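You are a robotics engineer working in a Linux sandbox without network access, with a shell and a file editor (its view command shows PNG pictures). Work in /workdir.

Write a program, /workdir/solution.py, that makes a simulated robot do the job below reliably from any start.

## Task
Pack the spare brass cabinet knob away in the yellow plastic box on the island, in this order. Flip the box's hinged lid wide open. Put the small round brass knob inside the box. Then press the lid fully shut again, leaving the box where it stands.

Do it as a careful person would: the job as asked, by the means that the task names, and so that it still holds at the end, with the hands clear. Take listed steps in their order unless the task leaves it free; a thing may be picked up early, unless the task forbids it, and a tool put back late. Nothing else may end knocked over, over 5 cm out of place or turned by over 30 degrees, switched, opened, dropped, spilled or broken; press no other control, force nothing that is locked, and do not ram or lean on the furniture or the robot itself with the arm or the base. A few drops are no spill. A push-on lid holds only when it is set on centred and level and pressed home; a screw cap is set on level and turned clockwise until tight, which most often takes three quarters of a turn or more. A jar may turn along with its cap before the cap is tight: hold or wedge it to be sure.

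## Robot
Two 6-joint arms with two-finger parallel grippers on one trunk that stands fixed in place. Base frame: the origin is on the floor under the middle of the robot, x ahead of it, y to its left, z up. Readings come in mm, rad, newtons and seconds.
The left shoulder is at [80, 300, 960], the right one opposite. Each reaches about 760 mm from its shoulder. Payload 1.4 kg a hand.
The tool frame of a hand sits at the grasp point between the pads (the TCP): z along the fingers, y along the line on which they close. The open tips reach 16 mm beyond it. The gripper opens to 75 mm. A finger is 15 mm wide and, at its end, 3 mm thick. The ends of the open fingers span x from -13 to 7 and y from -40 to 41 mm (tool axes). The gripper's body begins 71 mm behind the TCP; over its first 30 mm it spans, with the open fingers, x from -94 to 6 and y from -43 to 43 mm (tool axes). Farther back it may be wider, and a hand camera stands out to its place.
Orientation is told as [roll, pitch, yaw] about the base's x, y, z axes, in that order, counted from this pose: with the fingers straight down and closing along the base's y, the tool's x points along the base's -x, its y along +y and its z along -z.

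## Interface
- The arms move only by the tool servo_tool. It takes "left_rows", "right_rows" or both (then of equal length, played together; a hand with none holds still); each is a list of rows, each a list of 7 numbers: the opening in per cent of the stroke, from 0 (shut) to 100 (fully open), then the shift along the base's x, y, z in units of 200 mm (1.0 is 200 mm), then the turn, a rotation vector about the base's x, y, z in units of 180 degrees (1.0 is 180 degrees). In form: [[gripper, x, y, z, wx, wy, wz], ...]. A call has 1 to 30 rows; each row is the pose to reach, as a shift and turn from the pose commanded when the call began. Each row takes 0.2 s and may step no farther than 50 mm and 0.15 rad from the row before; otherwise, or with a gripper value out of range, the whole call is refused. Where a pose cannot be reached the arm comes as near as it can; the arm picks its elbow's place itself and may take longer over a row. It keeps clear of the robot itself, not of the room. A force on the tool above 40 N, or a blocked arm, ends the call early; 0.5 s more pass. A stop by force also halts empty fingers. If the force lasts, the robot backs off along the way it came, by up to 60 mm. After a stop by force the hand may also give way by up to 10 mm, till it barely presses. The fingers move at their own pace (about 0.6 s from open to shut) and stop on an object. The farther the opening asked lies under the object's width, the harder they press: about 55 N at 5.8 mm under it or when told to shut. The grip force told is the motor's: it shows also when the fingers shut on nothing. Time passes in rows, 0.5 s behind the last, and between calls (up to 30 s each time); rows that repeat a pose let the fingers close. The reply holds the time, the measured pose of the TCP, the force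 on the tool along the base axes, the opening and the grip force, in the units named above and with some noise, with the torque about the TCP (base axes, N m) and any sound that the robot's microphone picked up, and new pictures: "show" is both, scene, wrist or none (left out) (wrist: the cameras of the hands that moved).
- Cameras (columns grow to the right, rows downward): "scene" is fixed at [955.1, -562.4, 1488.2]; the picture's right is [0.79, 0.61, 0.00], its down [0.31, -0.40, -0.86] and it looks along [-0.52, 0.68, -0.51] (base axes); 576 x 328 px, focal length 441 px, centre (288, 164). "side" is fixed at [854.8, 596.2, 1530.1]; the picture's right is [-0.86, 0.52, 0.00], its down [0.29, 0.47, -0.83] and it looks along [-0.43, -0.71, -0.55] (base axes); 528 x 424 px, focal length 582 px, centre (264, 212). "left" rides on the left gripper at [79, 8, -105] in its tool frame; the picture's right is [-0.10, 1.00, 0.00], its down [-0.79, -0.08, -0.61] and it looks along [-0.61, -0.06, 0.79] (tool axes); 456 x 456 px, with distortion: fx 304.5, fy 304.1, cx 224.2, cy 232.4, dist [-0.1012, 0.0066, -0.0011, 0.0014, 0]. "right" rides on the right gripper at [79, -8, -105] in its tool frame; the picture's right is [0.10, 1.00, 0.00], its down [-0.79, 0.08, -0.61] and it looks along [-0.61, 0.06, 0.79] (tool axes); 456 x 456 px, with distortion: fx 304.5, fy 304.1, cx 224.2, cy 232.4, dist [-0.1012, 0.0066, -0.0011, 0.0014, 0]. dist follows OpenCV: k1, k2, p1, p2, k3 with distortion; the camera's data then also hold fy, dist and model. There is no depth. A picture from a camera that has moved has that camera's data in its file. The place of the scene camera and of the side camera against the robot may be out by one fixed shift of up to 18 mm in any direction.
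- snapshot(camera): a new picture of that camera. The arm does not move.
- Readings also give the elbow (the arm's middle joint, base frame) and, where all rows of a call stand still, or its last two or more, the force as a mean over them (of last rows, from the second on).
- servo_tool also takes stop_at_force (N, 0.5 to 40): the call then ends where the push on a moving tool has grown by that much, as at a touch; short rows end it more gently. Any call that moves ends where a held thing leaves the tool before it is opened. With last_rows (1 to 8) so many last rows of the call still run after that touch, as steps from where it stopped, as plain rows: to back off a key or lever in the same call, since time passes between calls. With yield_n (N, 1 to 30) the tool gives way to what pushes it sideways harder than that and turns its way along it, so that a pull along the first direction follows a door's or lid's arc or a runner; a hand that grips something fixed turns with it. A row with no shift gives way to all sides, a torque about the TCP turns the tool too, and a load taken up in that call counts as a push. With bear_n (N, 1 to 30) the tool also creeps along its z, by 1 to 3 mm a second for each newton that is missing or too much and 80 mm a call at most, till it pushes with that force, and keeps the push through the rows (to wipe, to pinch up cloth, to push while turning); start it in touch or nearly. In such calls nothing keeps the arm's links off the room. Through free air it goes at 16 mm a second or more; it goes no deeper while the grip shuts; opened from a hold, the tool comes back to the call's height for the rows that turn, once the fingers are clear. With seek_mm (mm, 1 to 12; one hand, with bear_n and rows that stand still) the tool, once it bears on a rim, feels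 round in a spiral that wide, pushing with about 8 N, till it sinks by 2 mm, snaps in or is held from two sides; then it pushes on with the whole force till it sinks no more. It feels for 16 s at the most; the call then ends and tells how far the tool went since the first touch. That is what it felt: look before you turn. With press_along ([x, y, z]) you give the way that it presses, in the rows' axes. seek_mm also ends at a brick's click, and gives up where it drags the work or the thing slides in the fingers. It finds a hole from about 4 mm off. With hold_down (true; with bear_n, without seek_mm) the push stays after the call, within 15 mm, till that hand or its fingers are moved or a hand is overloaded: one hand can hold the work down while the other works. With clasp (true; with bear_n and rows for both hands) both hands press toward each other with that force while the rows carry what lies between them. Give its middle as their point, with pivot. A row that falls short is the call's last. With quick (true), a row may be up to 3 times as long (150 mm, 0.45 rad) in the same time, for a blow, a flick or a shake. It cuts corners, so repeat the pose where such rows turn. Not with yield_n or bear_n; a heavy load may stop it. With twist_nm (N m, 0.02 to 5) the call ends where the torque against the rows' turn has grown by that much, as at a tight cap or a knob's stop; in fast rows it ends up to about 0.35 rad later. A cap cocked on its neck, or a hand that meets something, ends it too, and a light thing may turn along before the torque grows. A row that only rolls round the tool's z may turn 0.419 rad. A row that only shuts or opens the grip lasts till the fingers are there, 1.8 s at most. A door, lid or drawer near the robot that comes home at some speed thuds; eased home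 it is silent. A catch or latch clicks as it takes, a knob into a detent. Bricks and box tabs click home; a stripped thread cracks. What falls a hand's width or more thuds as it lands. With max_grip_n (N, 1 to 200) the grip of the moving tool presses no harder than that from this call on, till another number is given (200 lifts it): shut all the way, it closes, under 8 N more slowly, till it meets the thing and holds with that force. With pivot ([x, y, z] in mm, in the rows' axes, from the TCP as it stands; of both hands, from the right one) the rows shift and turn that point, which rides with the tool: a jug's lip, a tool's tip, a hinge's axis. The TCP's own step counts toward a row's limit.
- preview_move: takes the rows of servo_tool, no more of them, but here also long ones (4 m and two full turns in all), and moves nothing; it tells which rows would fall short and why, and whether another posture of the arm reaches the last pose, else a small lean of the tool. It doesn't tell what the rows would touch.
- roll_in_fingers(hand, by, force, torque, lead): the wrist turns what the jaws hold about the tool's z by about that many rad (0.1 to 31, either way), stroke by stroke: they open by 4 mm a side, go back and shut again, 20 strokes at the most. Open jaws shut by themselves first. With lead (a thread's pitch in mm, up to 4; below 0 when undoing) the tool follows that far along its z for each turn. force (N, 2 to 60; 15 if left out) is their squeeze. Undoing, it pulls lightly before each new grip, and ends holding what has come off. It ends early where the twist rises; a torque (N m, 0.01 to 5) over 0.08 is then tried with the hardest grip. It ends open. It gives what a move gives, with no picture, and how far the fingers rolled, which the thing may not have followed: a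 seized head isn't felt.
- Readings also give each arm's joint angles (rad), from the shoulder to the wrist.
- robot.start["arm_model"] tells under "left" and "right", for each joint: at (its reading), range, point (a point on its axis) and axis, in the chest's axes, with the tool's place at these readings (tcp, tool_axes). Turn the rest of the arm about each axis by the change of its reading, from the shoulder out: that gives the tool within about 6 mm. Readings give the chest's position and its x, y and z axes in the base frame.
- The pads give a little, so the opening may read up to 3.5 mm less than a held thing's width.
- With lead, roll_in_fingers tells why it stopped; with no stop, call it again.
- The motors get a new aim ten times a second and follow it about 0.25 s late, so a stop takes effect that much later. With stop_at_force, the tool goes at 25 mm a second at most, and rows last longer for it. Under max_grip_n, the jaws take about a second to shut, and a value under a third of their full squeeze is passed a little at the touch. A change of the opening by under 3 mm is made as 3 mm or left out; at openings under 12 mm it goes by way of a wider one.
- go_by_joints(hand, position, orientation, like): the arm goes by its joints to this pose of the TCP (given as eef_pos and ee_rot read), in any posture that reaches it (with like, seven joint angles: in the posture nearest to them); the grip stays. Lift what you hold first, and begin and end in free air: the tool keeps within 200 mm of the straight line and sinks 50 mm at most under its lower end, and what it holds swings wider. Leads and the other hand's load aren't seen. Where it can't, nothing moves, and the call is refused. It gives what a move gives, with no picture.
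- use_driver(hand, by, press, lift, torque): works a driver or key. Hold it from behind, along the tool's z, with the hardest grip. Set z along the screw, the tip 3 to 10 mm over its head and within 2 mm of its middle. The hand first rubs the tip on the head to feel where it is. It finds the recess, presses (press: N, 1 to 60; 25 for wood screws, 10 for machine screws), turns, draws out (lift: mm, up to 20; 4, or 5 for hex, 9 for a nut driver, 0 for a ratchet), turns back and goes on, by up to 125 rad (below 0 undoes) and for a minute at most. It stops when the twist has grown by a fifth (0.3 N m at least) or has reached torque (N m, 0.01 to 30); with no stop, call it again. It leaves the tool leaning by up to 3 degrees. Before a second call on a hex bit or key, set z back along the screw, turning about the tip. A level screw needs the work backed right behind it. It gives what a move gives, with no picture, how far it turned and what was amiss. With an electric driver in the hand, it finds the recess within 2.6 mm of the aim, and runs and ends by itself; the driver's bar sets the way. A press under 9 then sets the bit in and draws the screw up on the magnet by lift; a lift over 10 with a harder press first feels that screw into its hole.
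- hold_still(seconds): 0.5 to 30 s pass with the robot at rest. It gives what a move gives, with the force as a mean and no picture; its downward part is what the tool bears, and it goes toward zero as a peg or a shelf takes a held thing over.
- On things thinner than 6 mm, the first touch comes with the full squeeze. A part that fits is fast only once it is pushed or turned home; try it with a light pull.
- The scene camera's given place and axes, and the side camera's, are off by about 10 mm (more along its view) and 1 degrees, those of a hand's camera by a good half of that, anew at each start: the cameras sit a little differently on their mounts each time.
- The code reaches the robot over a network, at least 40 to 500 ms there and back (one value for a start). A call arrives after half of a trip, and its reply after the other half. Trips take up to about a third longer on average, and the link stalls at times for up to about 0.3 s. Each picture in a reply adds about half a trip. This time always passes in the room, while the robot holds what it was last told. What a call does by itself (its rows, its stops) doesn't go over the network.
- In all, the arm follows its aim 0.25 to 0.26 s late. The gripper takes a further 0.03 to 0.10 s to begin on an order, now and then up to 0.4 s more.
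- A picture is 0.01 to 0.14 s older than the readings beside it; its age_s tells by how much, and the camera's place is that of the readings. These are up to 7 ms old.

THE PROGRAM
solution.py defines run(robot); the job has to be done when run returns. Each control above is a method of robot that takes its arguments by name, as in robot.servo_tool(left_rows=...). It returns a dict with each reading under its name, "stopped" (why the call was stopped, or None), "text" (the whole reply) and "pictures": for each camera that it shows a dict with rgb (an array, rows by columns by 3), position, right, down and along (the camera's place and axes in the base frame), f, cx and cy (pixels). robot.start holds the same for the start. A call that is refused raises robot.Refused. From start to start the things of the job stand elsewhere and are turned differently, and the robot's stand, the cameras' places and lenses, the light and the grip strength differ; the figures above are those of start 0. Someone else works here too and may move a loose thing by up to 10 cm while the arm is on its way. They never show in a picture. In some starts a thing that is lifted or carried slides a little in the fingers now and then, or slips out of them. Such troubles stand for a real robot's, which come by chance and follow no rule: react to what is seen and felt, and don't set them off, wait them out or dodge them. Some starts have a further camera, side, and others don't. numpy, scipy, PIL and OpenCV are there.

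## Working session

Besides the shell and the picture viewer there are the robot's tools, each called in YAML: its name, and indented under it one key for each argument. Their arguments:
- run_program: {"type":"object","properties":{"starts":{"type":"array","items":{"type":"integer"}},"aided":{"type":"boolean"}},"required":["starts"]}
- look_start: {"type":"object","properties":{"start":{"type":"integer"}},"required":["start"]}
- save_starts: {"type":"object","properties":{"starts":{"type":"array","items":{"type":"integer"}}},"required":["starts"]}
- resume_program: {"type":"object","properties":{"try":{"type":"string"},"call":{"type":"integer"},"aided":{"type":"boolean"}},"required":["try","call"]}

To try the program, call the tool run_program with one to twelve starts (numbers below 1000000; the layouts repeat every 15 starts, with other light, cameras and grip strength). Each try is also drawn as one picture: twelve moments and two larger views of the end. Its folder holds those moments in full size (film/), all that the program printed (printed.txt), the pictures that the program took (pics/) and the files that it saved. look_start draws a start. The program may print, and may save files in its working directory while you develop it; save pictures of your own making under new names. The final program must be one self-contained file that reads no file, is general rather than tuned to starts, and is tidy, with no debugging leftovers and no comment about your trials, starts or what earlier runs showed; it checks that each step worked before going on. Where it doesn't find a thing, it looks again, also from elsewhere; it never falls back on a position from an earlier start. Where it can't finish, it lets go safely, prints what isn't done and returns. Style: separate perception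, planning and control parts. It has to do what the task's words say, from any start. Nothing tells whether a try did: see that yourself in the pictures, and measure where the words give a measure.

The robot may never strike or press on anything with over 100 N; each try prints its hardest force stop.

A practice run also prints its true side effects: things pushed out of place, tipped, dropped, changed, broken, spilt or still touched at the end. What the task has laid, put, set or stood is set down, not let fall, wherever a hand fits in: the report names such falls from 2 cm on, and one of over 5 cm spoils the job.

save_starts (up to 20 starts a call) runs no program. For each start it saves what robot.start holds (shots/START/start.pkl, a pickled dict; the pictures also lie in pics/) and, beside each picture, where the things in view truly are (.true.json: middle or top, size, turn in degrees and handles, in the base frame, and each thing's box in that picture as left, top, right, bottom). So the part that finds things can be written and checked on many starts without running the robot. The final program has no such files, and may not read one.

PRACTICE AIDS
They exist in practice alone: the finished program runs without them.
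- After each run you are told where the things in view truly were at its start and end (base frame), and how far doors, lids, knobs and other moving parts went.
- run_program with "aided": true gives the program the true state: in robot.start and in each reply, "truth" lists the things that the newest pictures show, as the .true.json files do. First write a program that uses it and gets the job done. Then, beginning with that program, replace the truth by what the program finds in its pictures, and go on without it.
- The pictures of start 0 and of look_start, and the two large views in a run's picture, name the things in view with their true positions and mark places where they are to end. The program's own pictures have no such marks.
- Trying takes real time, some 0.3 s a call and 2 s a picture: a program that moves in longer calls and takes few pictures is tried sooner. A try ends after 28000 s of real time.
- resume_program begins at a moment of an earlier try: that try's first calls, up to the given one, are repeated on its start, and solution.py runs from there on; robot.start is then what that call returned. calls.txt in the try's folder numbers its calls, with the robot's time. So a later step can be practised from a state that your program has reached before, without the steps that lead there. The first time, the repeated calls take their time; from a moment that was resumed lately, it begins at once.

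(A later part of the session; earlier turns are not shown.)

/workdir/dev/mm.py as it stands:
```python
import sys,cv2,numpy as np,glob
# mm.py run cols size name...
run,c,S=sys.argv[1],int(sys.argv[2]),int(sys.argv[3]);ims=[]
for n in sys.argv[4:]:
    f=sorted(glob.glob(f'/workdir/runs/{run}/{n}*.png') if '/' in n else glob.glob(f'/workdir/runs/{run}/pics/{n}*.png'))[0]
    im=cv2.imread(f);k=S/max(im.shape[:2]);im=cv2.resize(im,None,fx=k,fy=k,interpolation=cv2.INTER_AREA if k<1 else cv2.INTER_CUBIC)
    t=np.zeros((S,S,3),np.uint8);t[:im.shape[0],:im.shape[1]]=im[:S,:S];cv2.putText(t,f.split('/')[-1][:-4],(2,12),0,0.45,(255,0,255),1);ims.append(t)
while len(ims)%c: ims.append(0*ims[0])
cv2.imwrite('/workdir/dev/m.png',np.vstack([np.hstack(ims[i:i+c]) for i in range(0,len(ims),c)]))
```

View /workdir/runs/087_start5155/film.png

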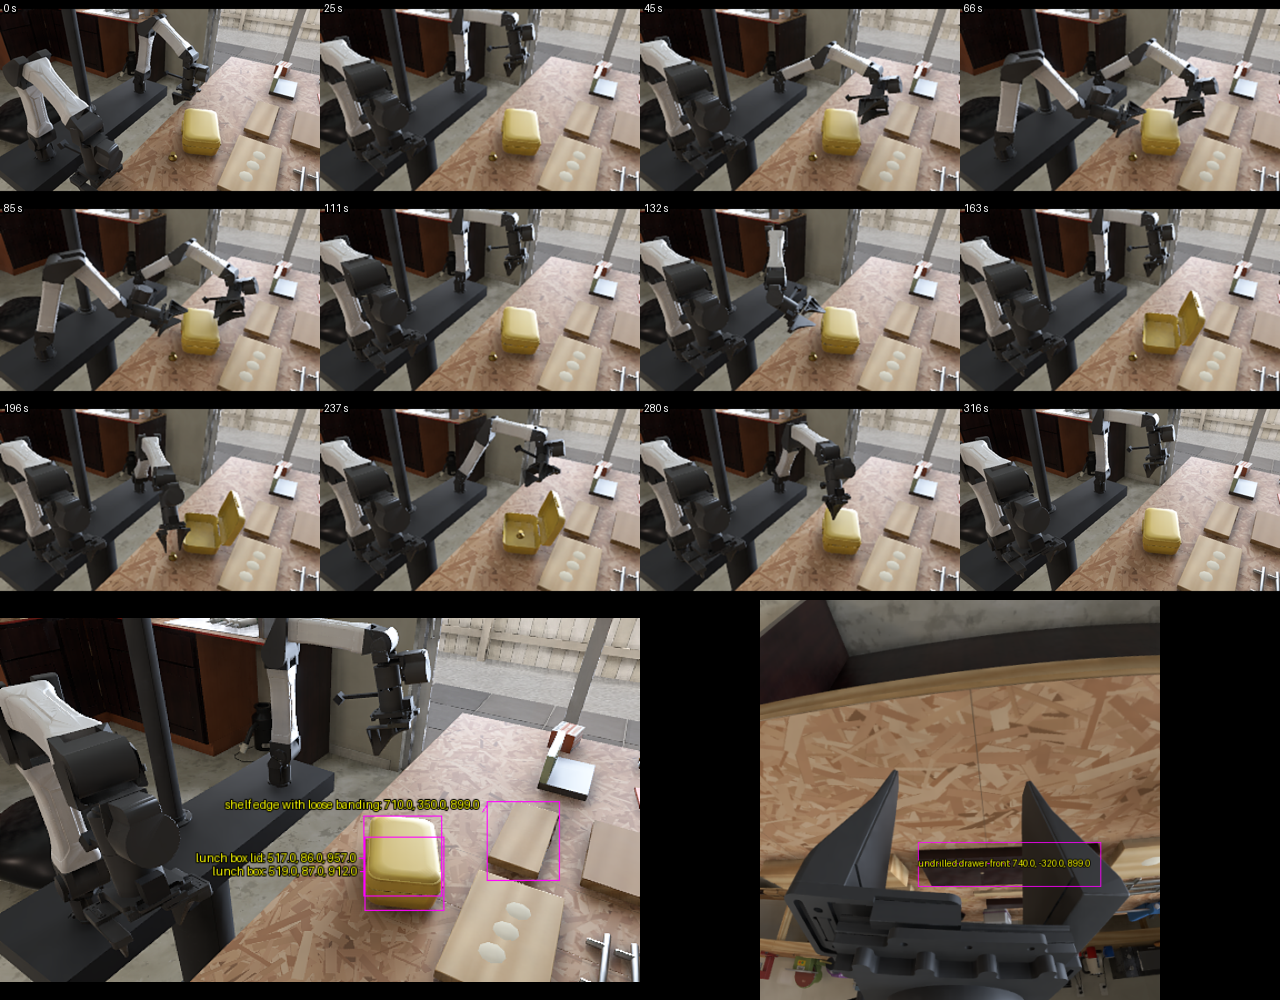

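```bash
cd /workdir; python3 dev/mm.py 087_start5156 4 360 055_left 062_left 078_right 096_left 116_right 122_right 130_right 134_right 141_right 152_left 156_side 158_right; cp dev/m.png dev/mA.png; python3 dev/mm.py 087_start5160 4 360 113_right 118_right 122_right 131_scene 137_right 139_right 144_right 152_right 158_right 167_right 171_right 186_left; cp dev/m.png dev/mB.png; python3 dev/mm.py 087_start5159 4 360 018_left 036_scene 038_left 045_left 060_right 073_right 080_left 093_right 118_left 124_left 127_left 141_left; cp dev/m.png dev/mC.png; sed -n 25,60p runs/087_start5155/calls.txt | cut -c1-200; grep -n "def " solution.py | sed -n 1,200p | tr '\n' ' ' | cut -c1-6000
```

```text
25 65.9 s servo_tool
26 67.3 s servo_tool
27 68.8 s servo_tool
28 70.3 s servo_tool
29 70.7 s snapshot
30 72.6 s servo_tool
31 74.1 s servo_tool
32 75.5 s servo_tool
33 77.0 s servo_tool
34 78.9 s servo_tool
35 79.2 s snapshot
36 81.6 s servo_tool
37 83.1 s servo_tool
38 84.6 s servo_tool
39 86.0 s servo_tool
40 87.9 s servo_tool
41 88.2 s snapshot
42 93.0 s servo_tool
43 95.3 s servo_tool
44 97.8 s servo_tool
45 103.0 s servo_tool
46 104.1 s go_by_joints
47 110.7 s servo_tool
48 111.8 s go_by_joints
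49 112.2 s snapshot
50 115.8 s servo_tool
51 116.1 s snapshot
52 124.3 s servo_tool
53 124.7 s snapshot
54 127.3 s servo_tool
55 127.7 s snapshot
56 131.6 s servo_tool
57 131.9 s snapshot
58 138.7 s servo_tool
59 144.7 s servo_tool
60 148.3 s servo_tool
19:def unit(v): 23:def turn(vector): 29:def rotvec(R): 33:def apply(R, v): 37:def norm(v): 44:    def __init__(self, R=np.eye(3), p=(0, 0, 0)): 47:    def __matmul__(self, other): 53:    def __getitem__(self, index): 56:    def inv(self): 60:    def shifted(self, d): 63:    def turned(self, vector, centre): 68:def holding(R, point, place): 81:def ring(z, inset, n=9): 90:def resample(loop, step): 105:def lid_pose(angle): 127:    def __init__(self, data): 142:    def pixels(self, points): 151:    def rays(self, pixels): 159:    def sample(self, image, pixels): 167:    def fill(self, *outlines): 173:    def hide(self, centres, radii): 181:def grow(mask, px): 187:def likeness(pic, inside, outside): 198:def outline(pic, seen, body, spacing=4): 208:def search_lines(pic, X, D, reach, zoom=1.0): 217:def find_borders(pic, chance, X, D, reach): 235:def find_dark_line(pic, chance, X, D, reach, width): 253:    def __init__(self, pic, pose, angle, count, support): 257:def box_edges(pic, seen, angle, reach): 294:def fit_box(pic, guess, angle=0.0, shift=15.0, tilt=0.05, yaw=0.1, swing=0.0, reaches=(30, 18, 10, 6, 4, 3)): 299:    def seen(x): 302:    def misses(x): 324:def mount(side): 330:def finger_edges(width): 338:def find_mount(pic, side, width): 347:    def strength(maps, x): 360:def gripper_mask(pic, camera, width): 375:def on_level(pic, pixels, z): 381:def standing(x, y, yaw): 385:def levelled(box, z=TABLE_Z): 389:def facing_like(box, other): 394:def outside_wall(P): 400:def box_mask(pic, box, angle=0.0): 407:def yellow_patches(pic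): 419:def plausible(fit): 429:def best_fit(fits): 433:def search_box(pic, angle=0.0): 437:        def overlap(x): 458:def front_vote(pic, box): 473:def lid_gap(pic, box): 489:def brass_on_island(pic, box, angle): 498:def brass_in_box(pic, box): 508:def search_knob(pic, brass, surface, area): 517:    def mean(kernel, least): 530:def knob_patch(pic, brass, place): 548:def fit_knob(pic, brass, place, tolerance=0.3): 556:    def beyond(pose): 562:    def fit(pose, penalty): 563:        def moved(x): 566:        def misses(x, blur): 587:def knob_on_island(pic, box, angle, near=None, ruled_out=()): 602:def knob_in_box(pic, box): 613:def find_edge(pics): 624:def fit_lid(pic, box): 629:def locate_box(pic, last): 647:def aim(heading, tilt, roll=0.0): 653:def angle_about(axis, a, b): 662:    def __init__(self, start, name): 672:    def chain(self, q): 682:    def forward(self, q): 685:    def solve(self, goal): 704:    def highest(self, q): 708:    def room(self, q): 712:    def within(self, q, margin=0.01): 715:    def well_within(self, q): 718:    def spare(self, q): 722:    def give(self, q, force, point, torque=np.zeros(3)): 735:def finger_points(width, depths): 743:def palm_balls(side): 753:def arm_balls(arm, q, width): 764:def arm_cover(arm, q, width): 772:def gap_between(a, b): 779:def box_distance(P, angle=0.0): 791:def hidden_by_box(eyes, place, angle): 797:def grid(*axes): 801:def about(axis, degrees): 805:def least_room(arm, box, *poses): 814:    def __init__(self, side): 819:    def axes(self, dip, tilt, yaw): 822:    def pose(self, offset=(0, 0, 0), dip=None): 833:    def __init__(self, pose, opening, wall, top, skew): 836:    def load(self, push, press): 842:def plan_pry(arm, box, side): 857:def straddles(R, opening): 875:def plan_backstop(arm, box, pry, prying_arm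): 911:def plan_unlatching(arms, box): 928:    def __init__(self, R, point, places, rating): 932:def all_axes(arm, box, place, headings, tilts, rolls): 938:def plan_way(arm, box, R, points, places, opening, angles, liking=0.0, fingers=3.0, ground=BOARDS, load=None): 965:def around_hinge(degrees, radius): 969:def best_of(ways): 973:def plan_opening(arm, box): 983:def plan_closing(arm, box): 998:def plan_pressing(arm, box): 1006:def plan_nudging(arm, box, move, touch, out): 1017:def plan_sliding(arms, box, move): 1027:def ease(arms, box): 1034:def plan_stand(arms, box, knob, edge): 1050:def lies(knob): 1054:def knob_points(R, knob): 1064:def level_axes(arm, box, place): 1070:def plan_picking(arm, box, knob, angle): 1084:def plan_placing(arm, box, picking, spots=FLOOR_SPOTS, angle=WIDE): 1097:def plan_packing(arms, box, knob): 1108:def plan_relay(arms, box, knob, angle, edge): 1125:def clearance(arm, q, width, box, angle, other): 1132:def plan_route(arm, first, last, width, box, angle, other, edge=None): 1134:    def raised(q, lift, back, nod): 1140:    def rate(route): 1160:def plan_view(arm, work, width, box, angle, other, targets, steep=0.45, shunned=()): 1189:def plan_lookout(arm, heading): 1202:def between(a, b, step, angle): 1212:    def __init__(self, robot, name): 1221:    def read(self, reply): 1228:    def restart(self, adrift): 1233:    def realign(self): 1243:    def wrist_stopped(self): 1249:    def step(self, q=None, load=None, opening=None): 1261:    def wait(self, rows, opening=None): 1266:    def line(self, pose, step=15.0): 1271:    def swing(self, q, pace=1.0): 1279:    def push(self, force, torque, rows): 1285:    def relative(self, rows): 1290:    def play(self, **options): 1293:    def settle(self, within=1.0, tries=3): 1309:    def look(self): 1316:def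 play(hands, **options): 1350:def need(value, trouble): 1360:    def __init__(self, robot): 1375:    def play(self): 1378:    def obstacle(self, hand): 1381:    def go(self, hand, q, opening=None): 1393:    def reach(self, hand, pose, opening=None): 1397:    def move(self, hand, *poses, step=4.0, within=None): 1405:    def back_off(self, hand, by=40): 1414:    def rest(self, *hands): 1418:    def recover(self): 1430:    def choose(self, planner): 1440:    def put_box(self, box): 1445:    def look(self, hand): 1451:    def overviews(self): 1465:    def glance(self, place): 1472:    def weigh_front(self, pic, box): 1479:    def take_fit(self, fit): 1483:    def anchor(self, pic): 1491:    def find_box(self): 1505:    def take_pose(self, hand, pose): 1512:    def seen(self, pic, found, trouble): 1517:    def see_box(self, hand, near=False):
```

View /workdir/dev/mA.png

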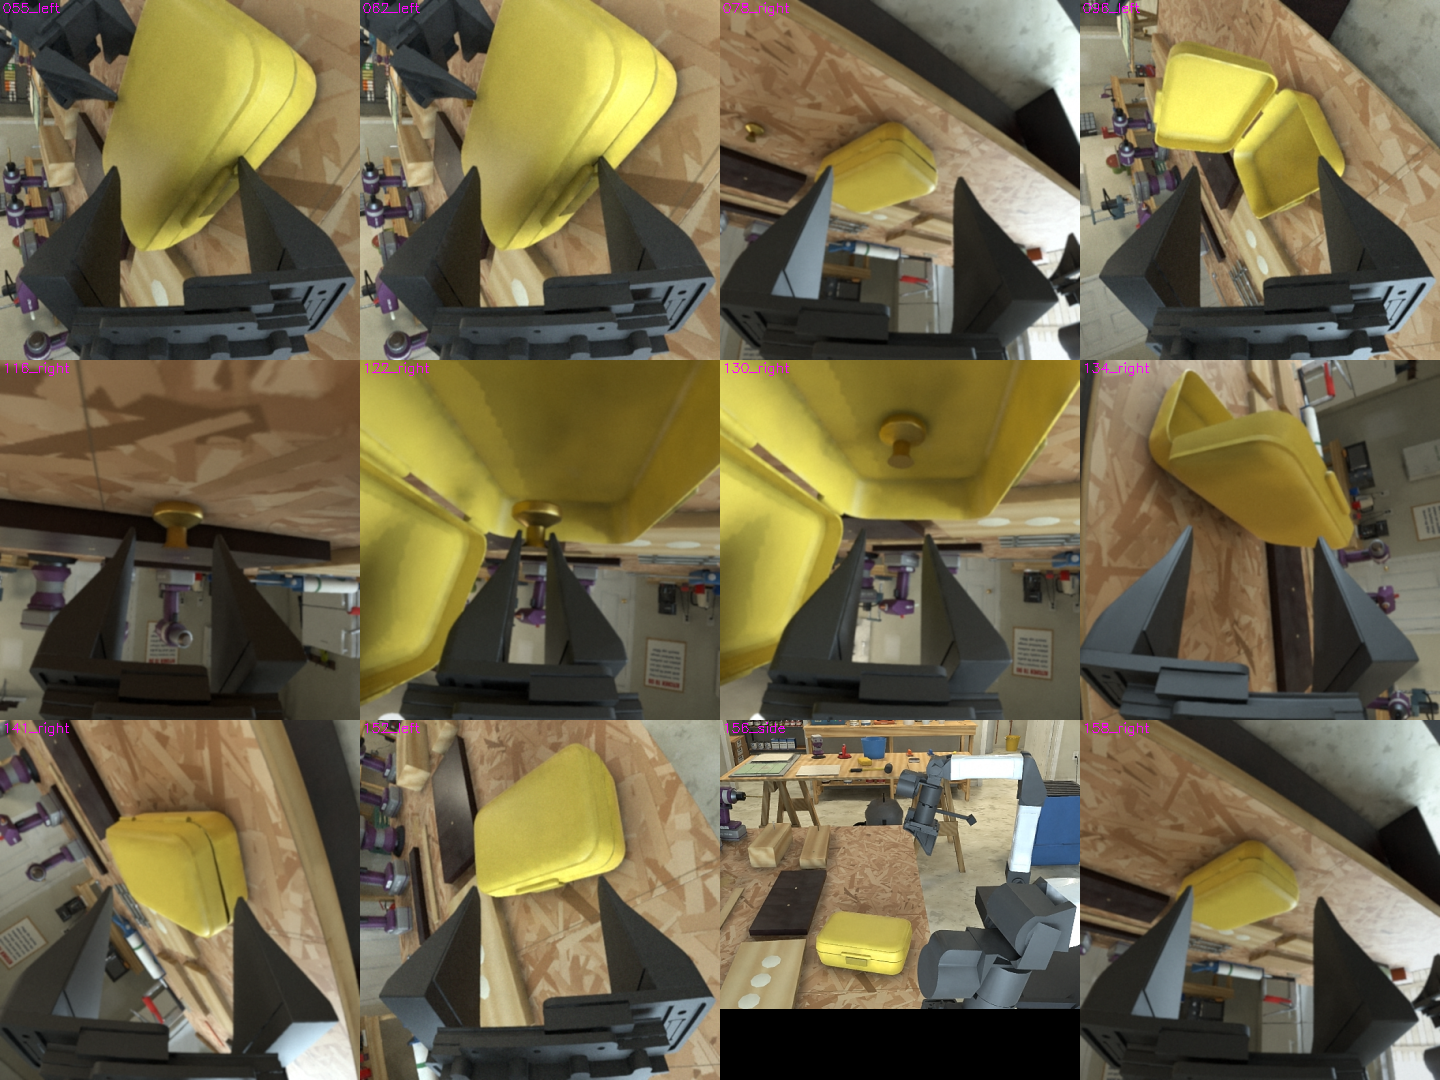

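View /workdir/dev/mB.png

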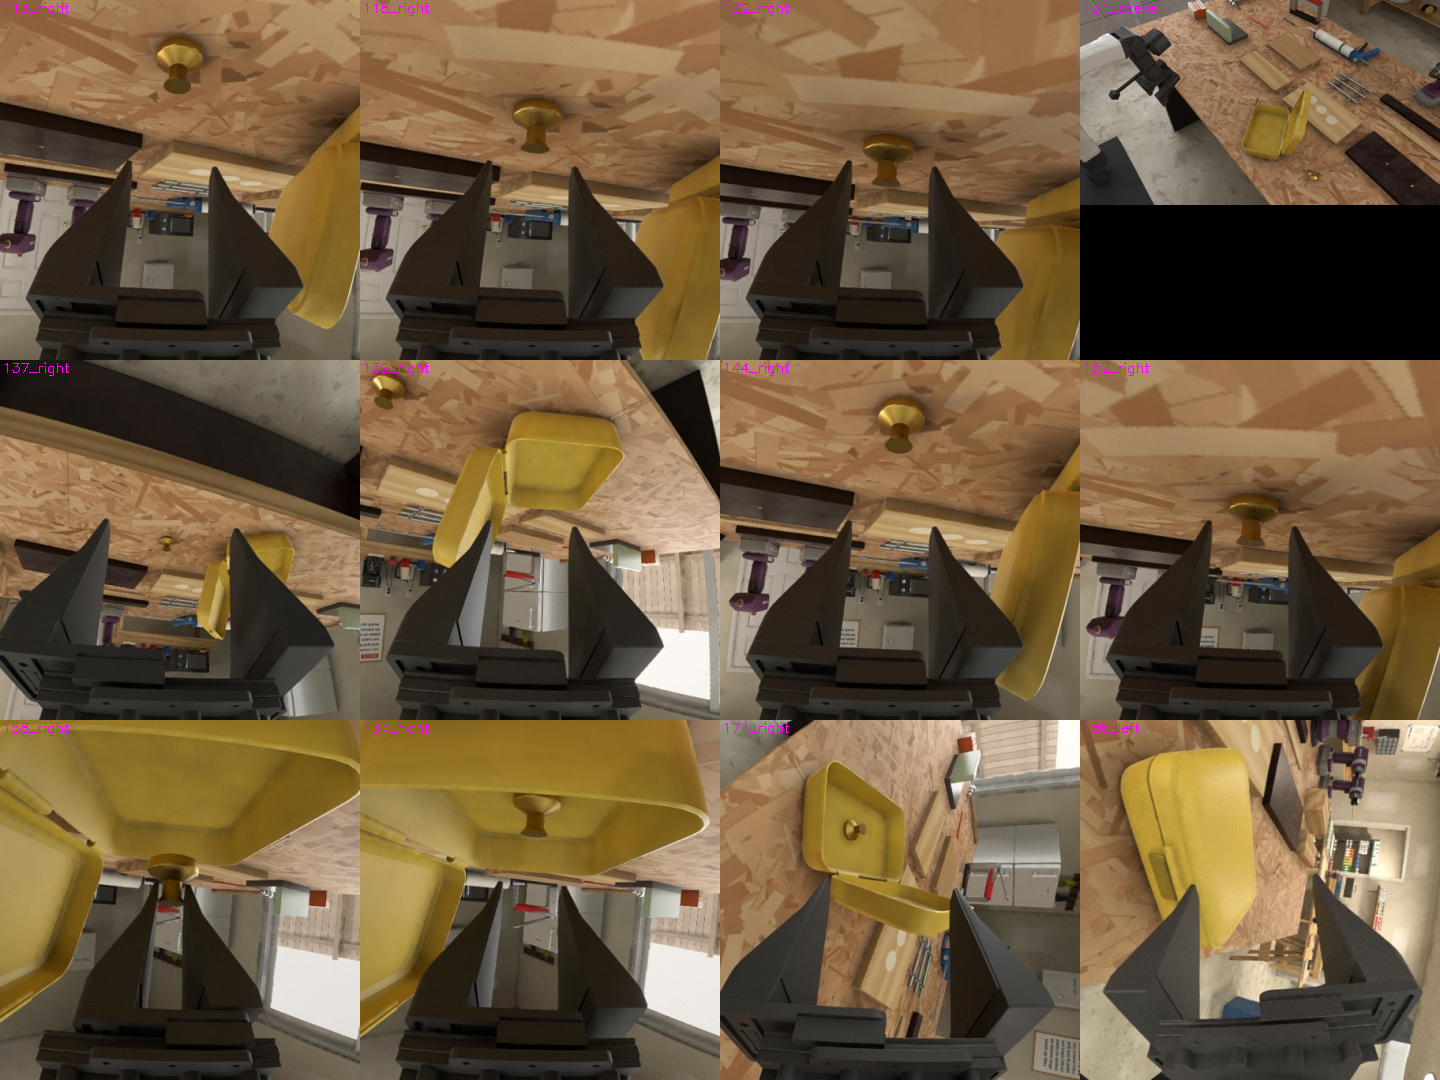

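View /workdir/dev/mC.png

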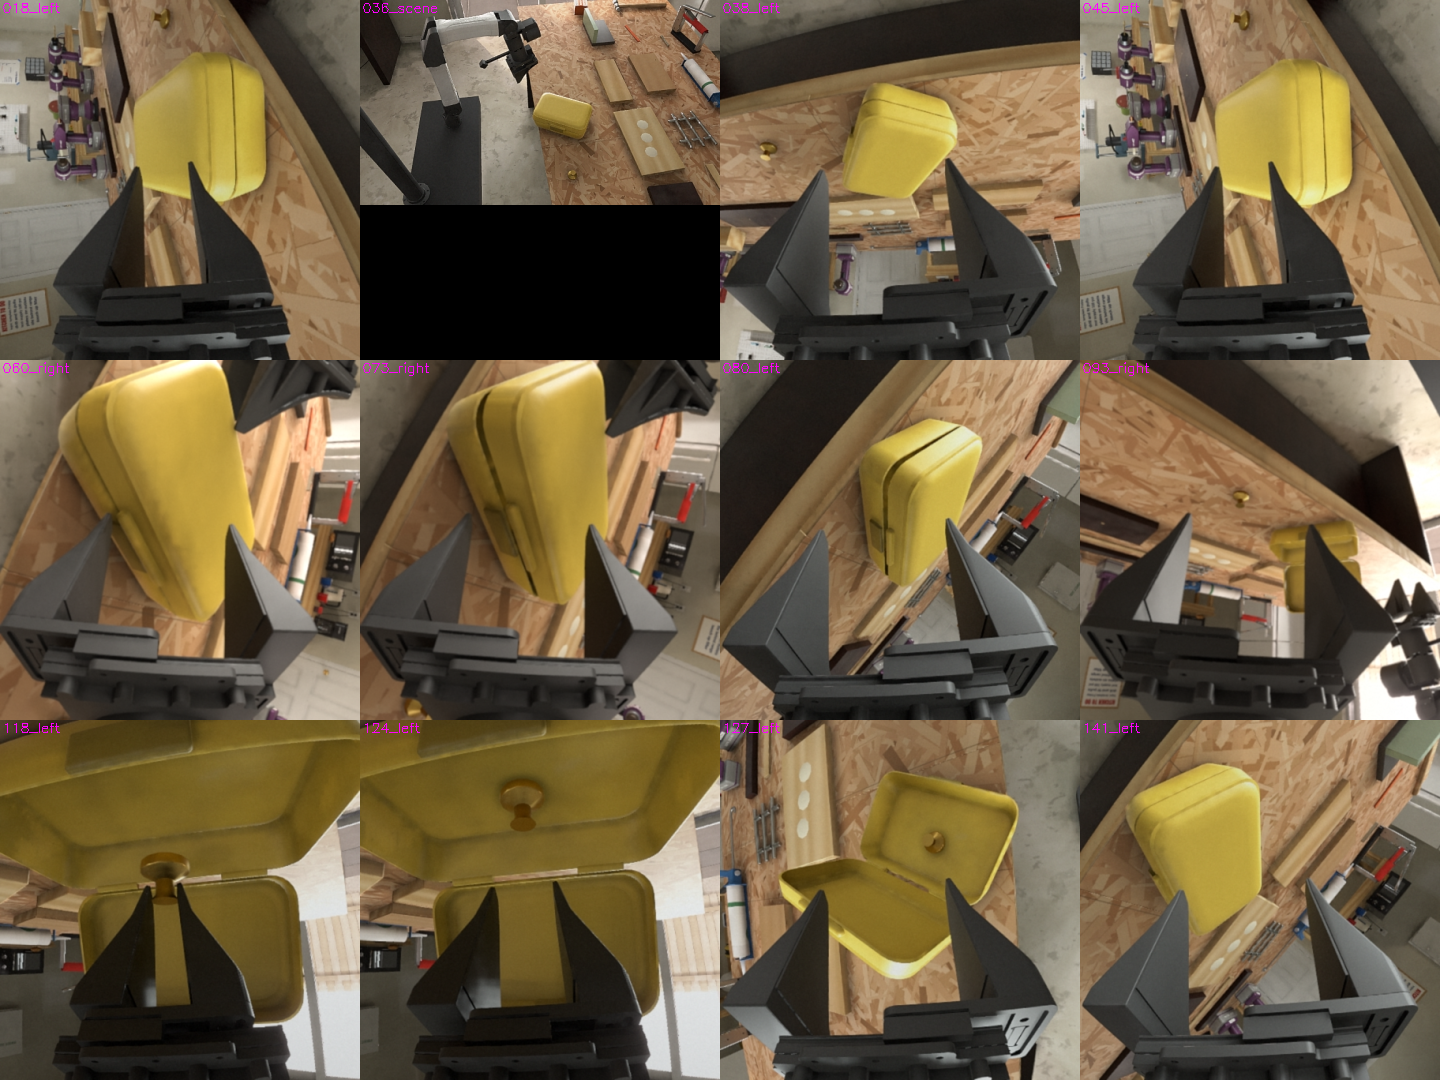

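```bash
cd /workdir; sed -n 1,26p runs/087_start5155/calls.txt | cut -c1-200; python3 dev/mm.py 087_start5155 4 400 018_left 028_right 030_right 036_right 044_right 051_right 062_scene 064_left; cp dev/m.png dev/mA.png; awk '/def unlatch/,/def swing_open/' solution.py | head -170; sed -n 1316,1430p solution.py
```

```text
1 2.1 s servo_tool
2 2.5 s snapshot
3 3.1 s snapshot
4 6.0 s snapshot
5 9.4 s servo_tool
6 9.7 s snapshot
7 16.4 s servo_tool
8 16.8 s snapshot
9 25.3 s servo_tool
10 25.7 s snapshot
11 29.1 s servo_tool
12 29.5 s snapshot
13 35.0 s servo_tool
14 39.3 s servo_tool
15 39.7 s snapshot
16 45.2 s servo_tool
17 46.9 s servo_tool
18 48.4 s servo_tool
19 49.9 s servo_tool
20 53.2 s servo_tool
21 58.9 s servo_tool
22 59.2 s snapshot
23 63.3 s servo_tool
24 63.7 s snapshot
25 65.9 s servo_tool
26 67.3 s servo_tool
    def unlatch(self):
        """One hand holds the box from behind while the other pries the lid off its catch."""
        ways = need(plan_unlatching(self.arms, self.box) or None, "the arms don't reach the catch")
        ways = [way for way in ways if way[0] > ways[0][0] - 1]
        _, name, pry, backstop = ways[self.attempt // 2 % len(ways)]
        front = self.hands[name]
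        back = front.partner
        self.rest(front)
        self.view(back, backstop.pose, [-20, 0, 45], 30)
        self.check_front(back, self.see_box(back))
        backstop = need(plan_backstop(back.arm, back.box, pry, front.arm)[1], "the arm doesn't reach behind the box")
        self.hold_box(back, backstop)
        front.box = self.box
        self.view(front, pry.pose(), FRONT, OPEN)
        self.check_front(front, self.see_box(front))
        for aside in (0, -0.7, 0.7):
            landed, before = self.land_pry(front, pry.side, aside), front.box
            if landed:
                pry = landed
                self.twist_pry(front, back, pry, backstop)
            front.push((0, 0, 0), (0, 0, 0), 2).line(front.arm.forward(front.goal).shifted(front.box.R @ [20, 0, 8]), 4)
            self.play()
            self.reach(front, pry.pose([32, 0, 4], dip=pry.dips[-1] - 8))
            need(self.see_seam(front), "the seam can't be seen")
            if self.angle or abs(rotvec(before.R.T @ front.box.R)[2]) > np.radians(3.5):  # a box that has turned is held anew
                break
        back.opening += 6
        back.push((0, 0, 0), (0, 0, 0), 4).line(back.box @ backstop.pose.shifted(backstop.AWAY * 1.5), 5)
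        self.play()
        self.rest(back)
        need(self.angle > 0, "the catch holds")

    def swing_open(self):
def play(hands, **options):
    """Runs the queued rows of both hands together. A call that a row ended by falling a little short is taken up again."""
    robot = hands[0].robot
    while any(hand.rows for hand in hands):
        moving = [hand for hand in hands if hand.rows]
        n = min(max(len(hand.rows) for hand in moving), 30)
        parts = {hand: (hand.rows + hand.rows[-1:] * n)[:n] for hand in moving}
        try:
            reply = robot.servo_tool(**{hand.name + "_rows": hand.relative(part) for hand, part in parts.items()}, **options)
            for hand in hands:
                hand.read(reply)
            short = re.search(r"out of reach.*?row (\d+).*?short by ([\d.]+) mm", reply["text"])
            if reply["stopped"] or (short and float(short[2]) > 5):
                raise Stopped(reply["stopped"] or short[0])
        except (Stopped, robot.Refused):
            for hand in hands:
                hand.restart(adrift=True)
            raise
        played = int(short[1]) if short else n
        for hand, part in parts.items():
            hand.command, hand.rows, hand.adrift = part[played - 1][0], hand.rows[played:], hand.adrift or bool(short)


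# ----------------------------------------------------------------------------------------------------------------
# The job
# ----------------------------------------------------------------------------------------------------------------

ATTEMPTS = 10


class Failed(Exception):
    """A step did not work."""


def need(value, trouble):
    """Hands on a step's result, or fails if there is none."""
    if value is None or (np.isscalar(value) and not value):
        raise Failed(trouble)
    return value


class Job:
    """What is known of the box and the knob, and the steps of the job. Each hand keeps the box's pose as it sees it."""

    def __init__(self, robot):
        self.robot, self.attempt = robot, 0
        self.hands = {name: Hand(robot, name) for name in ("left", "right")}
        self.hands["left"].partner, self.hands["right"].partner = self.hands["right"], self.hands["left"]
        self.arms = {name: hand.arm for name, hand in self.hands.items()}
        self.fixed = [name for name in ("scene", "side") if name in robot.start["pictures"]]
        self.troubles = Failed, Stopped, robot.Refused, ValueError, cv2.error
        self.box, self.angle, self.sure_of_front, self.edge = None, 0.0, 0.0, None
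        self.watched, self.home = None, None  # the box as the scene camera saw it last, and before it was first touched
        self.knob, self.inside, self.origin, self.no_knob_at = None, None, None, []
        self.packed, self.pressed, self.twists = False, False, 0
        self.poor_views = []  # places from where a hand's camera didn't show what was looked for

    # Moving

    def play(self):
        play(list(self.hands.values()))

    def obstacle(self, hand):
        return arm_balls(hand.partner.arm, hand.partner.goal, hand.partner.opening)

    def go(self, hand, q, opening=None):
        """Moves an arm through free air to a posture. A held knob goes slowly and stays over the island."""
        hand.opening = hand.opening if opening is None else opening
        q = hand.arm.well_within(need(q, "no posture gives the view"))
        if np.abs(q - hand.goal).max() > 1e-3:
            for via in plan_route(hand.arm, hand.goal, q, hand.opening, hand.box, self.angle, self.obstacle(hand),
                                  self.edge + 95 if hand.grasp else None):
                hand.swing(via, 0.6 if hand.grasp else 1)
            self.play()
        if not hand.wrist_stopped() and (hand.adrift or norm(hand.pose.p - hand.arm.forward(hand.goal).p) > 35):
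            hand.realign()

    def reach(self, hand, pose, opening=None):
        """Moves an arm through free air to a pose in the box frame."""
        self.go(hand, hand.arm.solve(hand.box @ pose), opening)

    def move(self, hand, *poses, step=4.0, within=None):
        """Takes a hand straight through poses in the box frame."""
        for pose in poses:
            hand.line(hand.box @ pose, step)
        self.play()
        if within:
            hand.settle(within)

    def back_off(self, hand, by=40):
        """Takes the load off a hand and draws it back along its fingers, or straight up if they are down beside or in the box."""
        pose = hand.arm.forward(hand.goal)
        tips = hand.box.inv() @ pose @ [0, 0, 16]
        low = tips[2] < 55 and (self.angle > 1 or outside_wall(tips) > 35)
        hand.push((0, 0, 0), (0, 0, 0), 4 * hand.load.any())
        hand.line(pose.shifted([0, 0, 70] if low else [0, 0, 15] - by * pose.R[:, 2]), 7)
        self.play()

    def rest(self, *hands):
        for hand in hands or self.hands.values():
            self.go(hand, hand.rest)

    def recover(self):
        """Gets both hands clear after a step has failed; a held knob goes back to where it was taken."""
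        for hand in self.hands.values():
            for action in (self.put_back, self.put_down) if hand.grasp else ():
                with contextlib.suppress(*self.troubles):
                    action(hand)
        for action in (self.back_off, self.rest):
            for hand in self.hands.values():
                with contextlib.suppress(*self.troubles):
                    if np.abs(hand.goal - hand.rest).max() > 0.1:
                        action(hand)

    def choose(self, planner):
```

View /workdir/dev/mA.png

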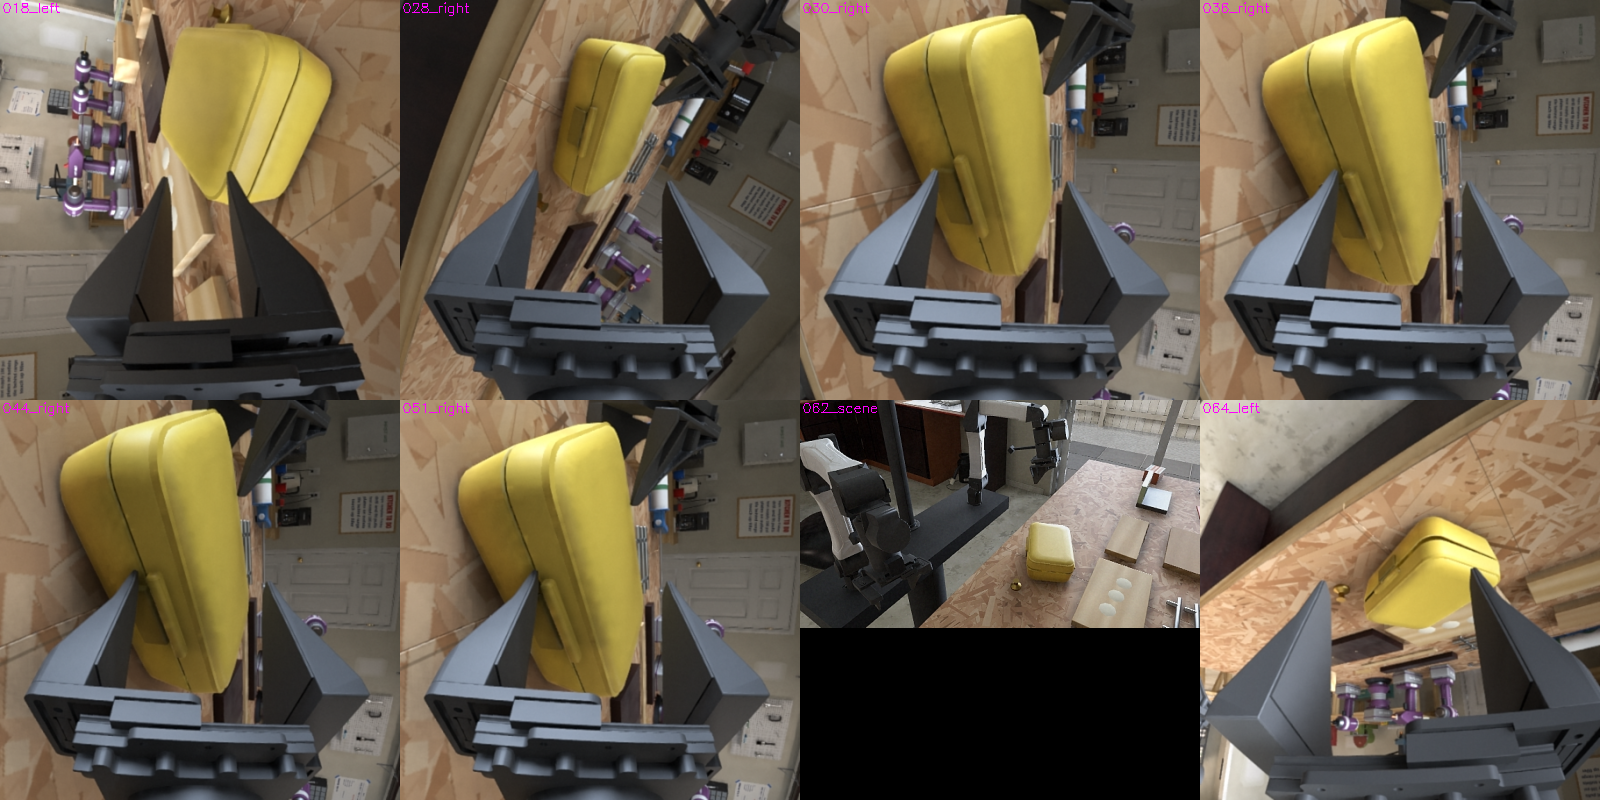

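```bash
cd /workdir; cmp solution.py runs/087_start5163/solution.py && cmp solution.py runs/086_start140/solution.py && echo identical; grep -nE "truth|open\(|pickle|imwrite|imread|np\.load|np\.save|TODO|debug" solution.py; grep -nE "^(import|from) " solution.py; grep -n "print(" solution.py; python3 -m py_compile solution.py && echo compiles; cat runs/086_start1*/printed.txt runs/087_start*/printed.txt | cut -c1-95 | sort | uniq -c
```

```text
identical
1758:    def swing_open(self):
1780:        self.swing_open()
5:import contextlib
6:import re
8:import cv2
9:import numpy as np
10:from scipy.ndimage import convolve1d, gaussian_filter, map_coordinates
11:from scipy.optimize import least_squares
12:from scipy.spatial.transform import Rotation as Rot
1969:                print(f"{step.__name__}: {trouble}")
1981:            print("Not done:", ", ".join(words for _, words in steps[k:]))
1983:    print("Done: the knob is in the box and the lid is latched.")
compiles
     24 Done: the knob is in the box and the lid is latched.
      1 open_lid: stopped in row 17 (right hand): the force on the tool passed its limit at 40 N (the r
      1 open_lid: stopped in row 4 (left hand): the held thing left the tool; the commanded pose is now
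      1 open_lid: stopped in row 6 (right hand): the held thing left the tool; the commanded pose is no
      1 pack_knob: stopped in row 6 (right hand): the held thing left the tool; the commanded pose is n
      3 pack_knob: the knob has moved
      1 shut_lid: stopped in row 8 (left hand): the force on the tool passed its limit at 40 N (the rea
      1 shut_lid: stopped in row 9 (left hand): the force on the tool passed its limit at 40 N (the rea
```

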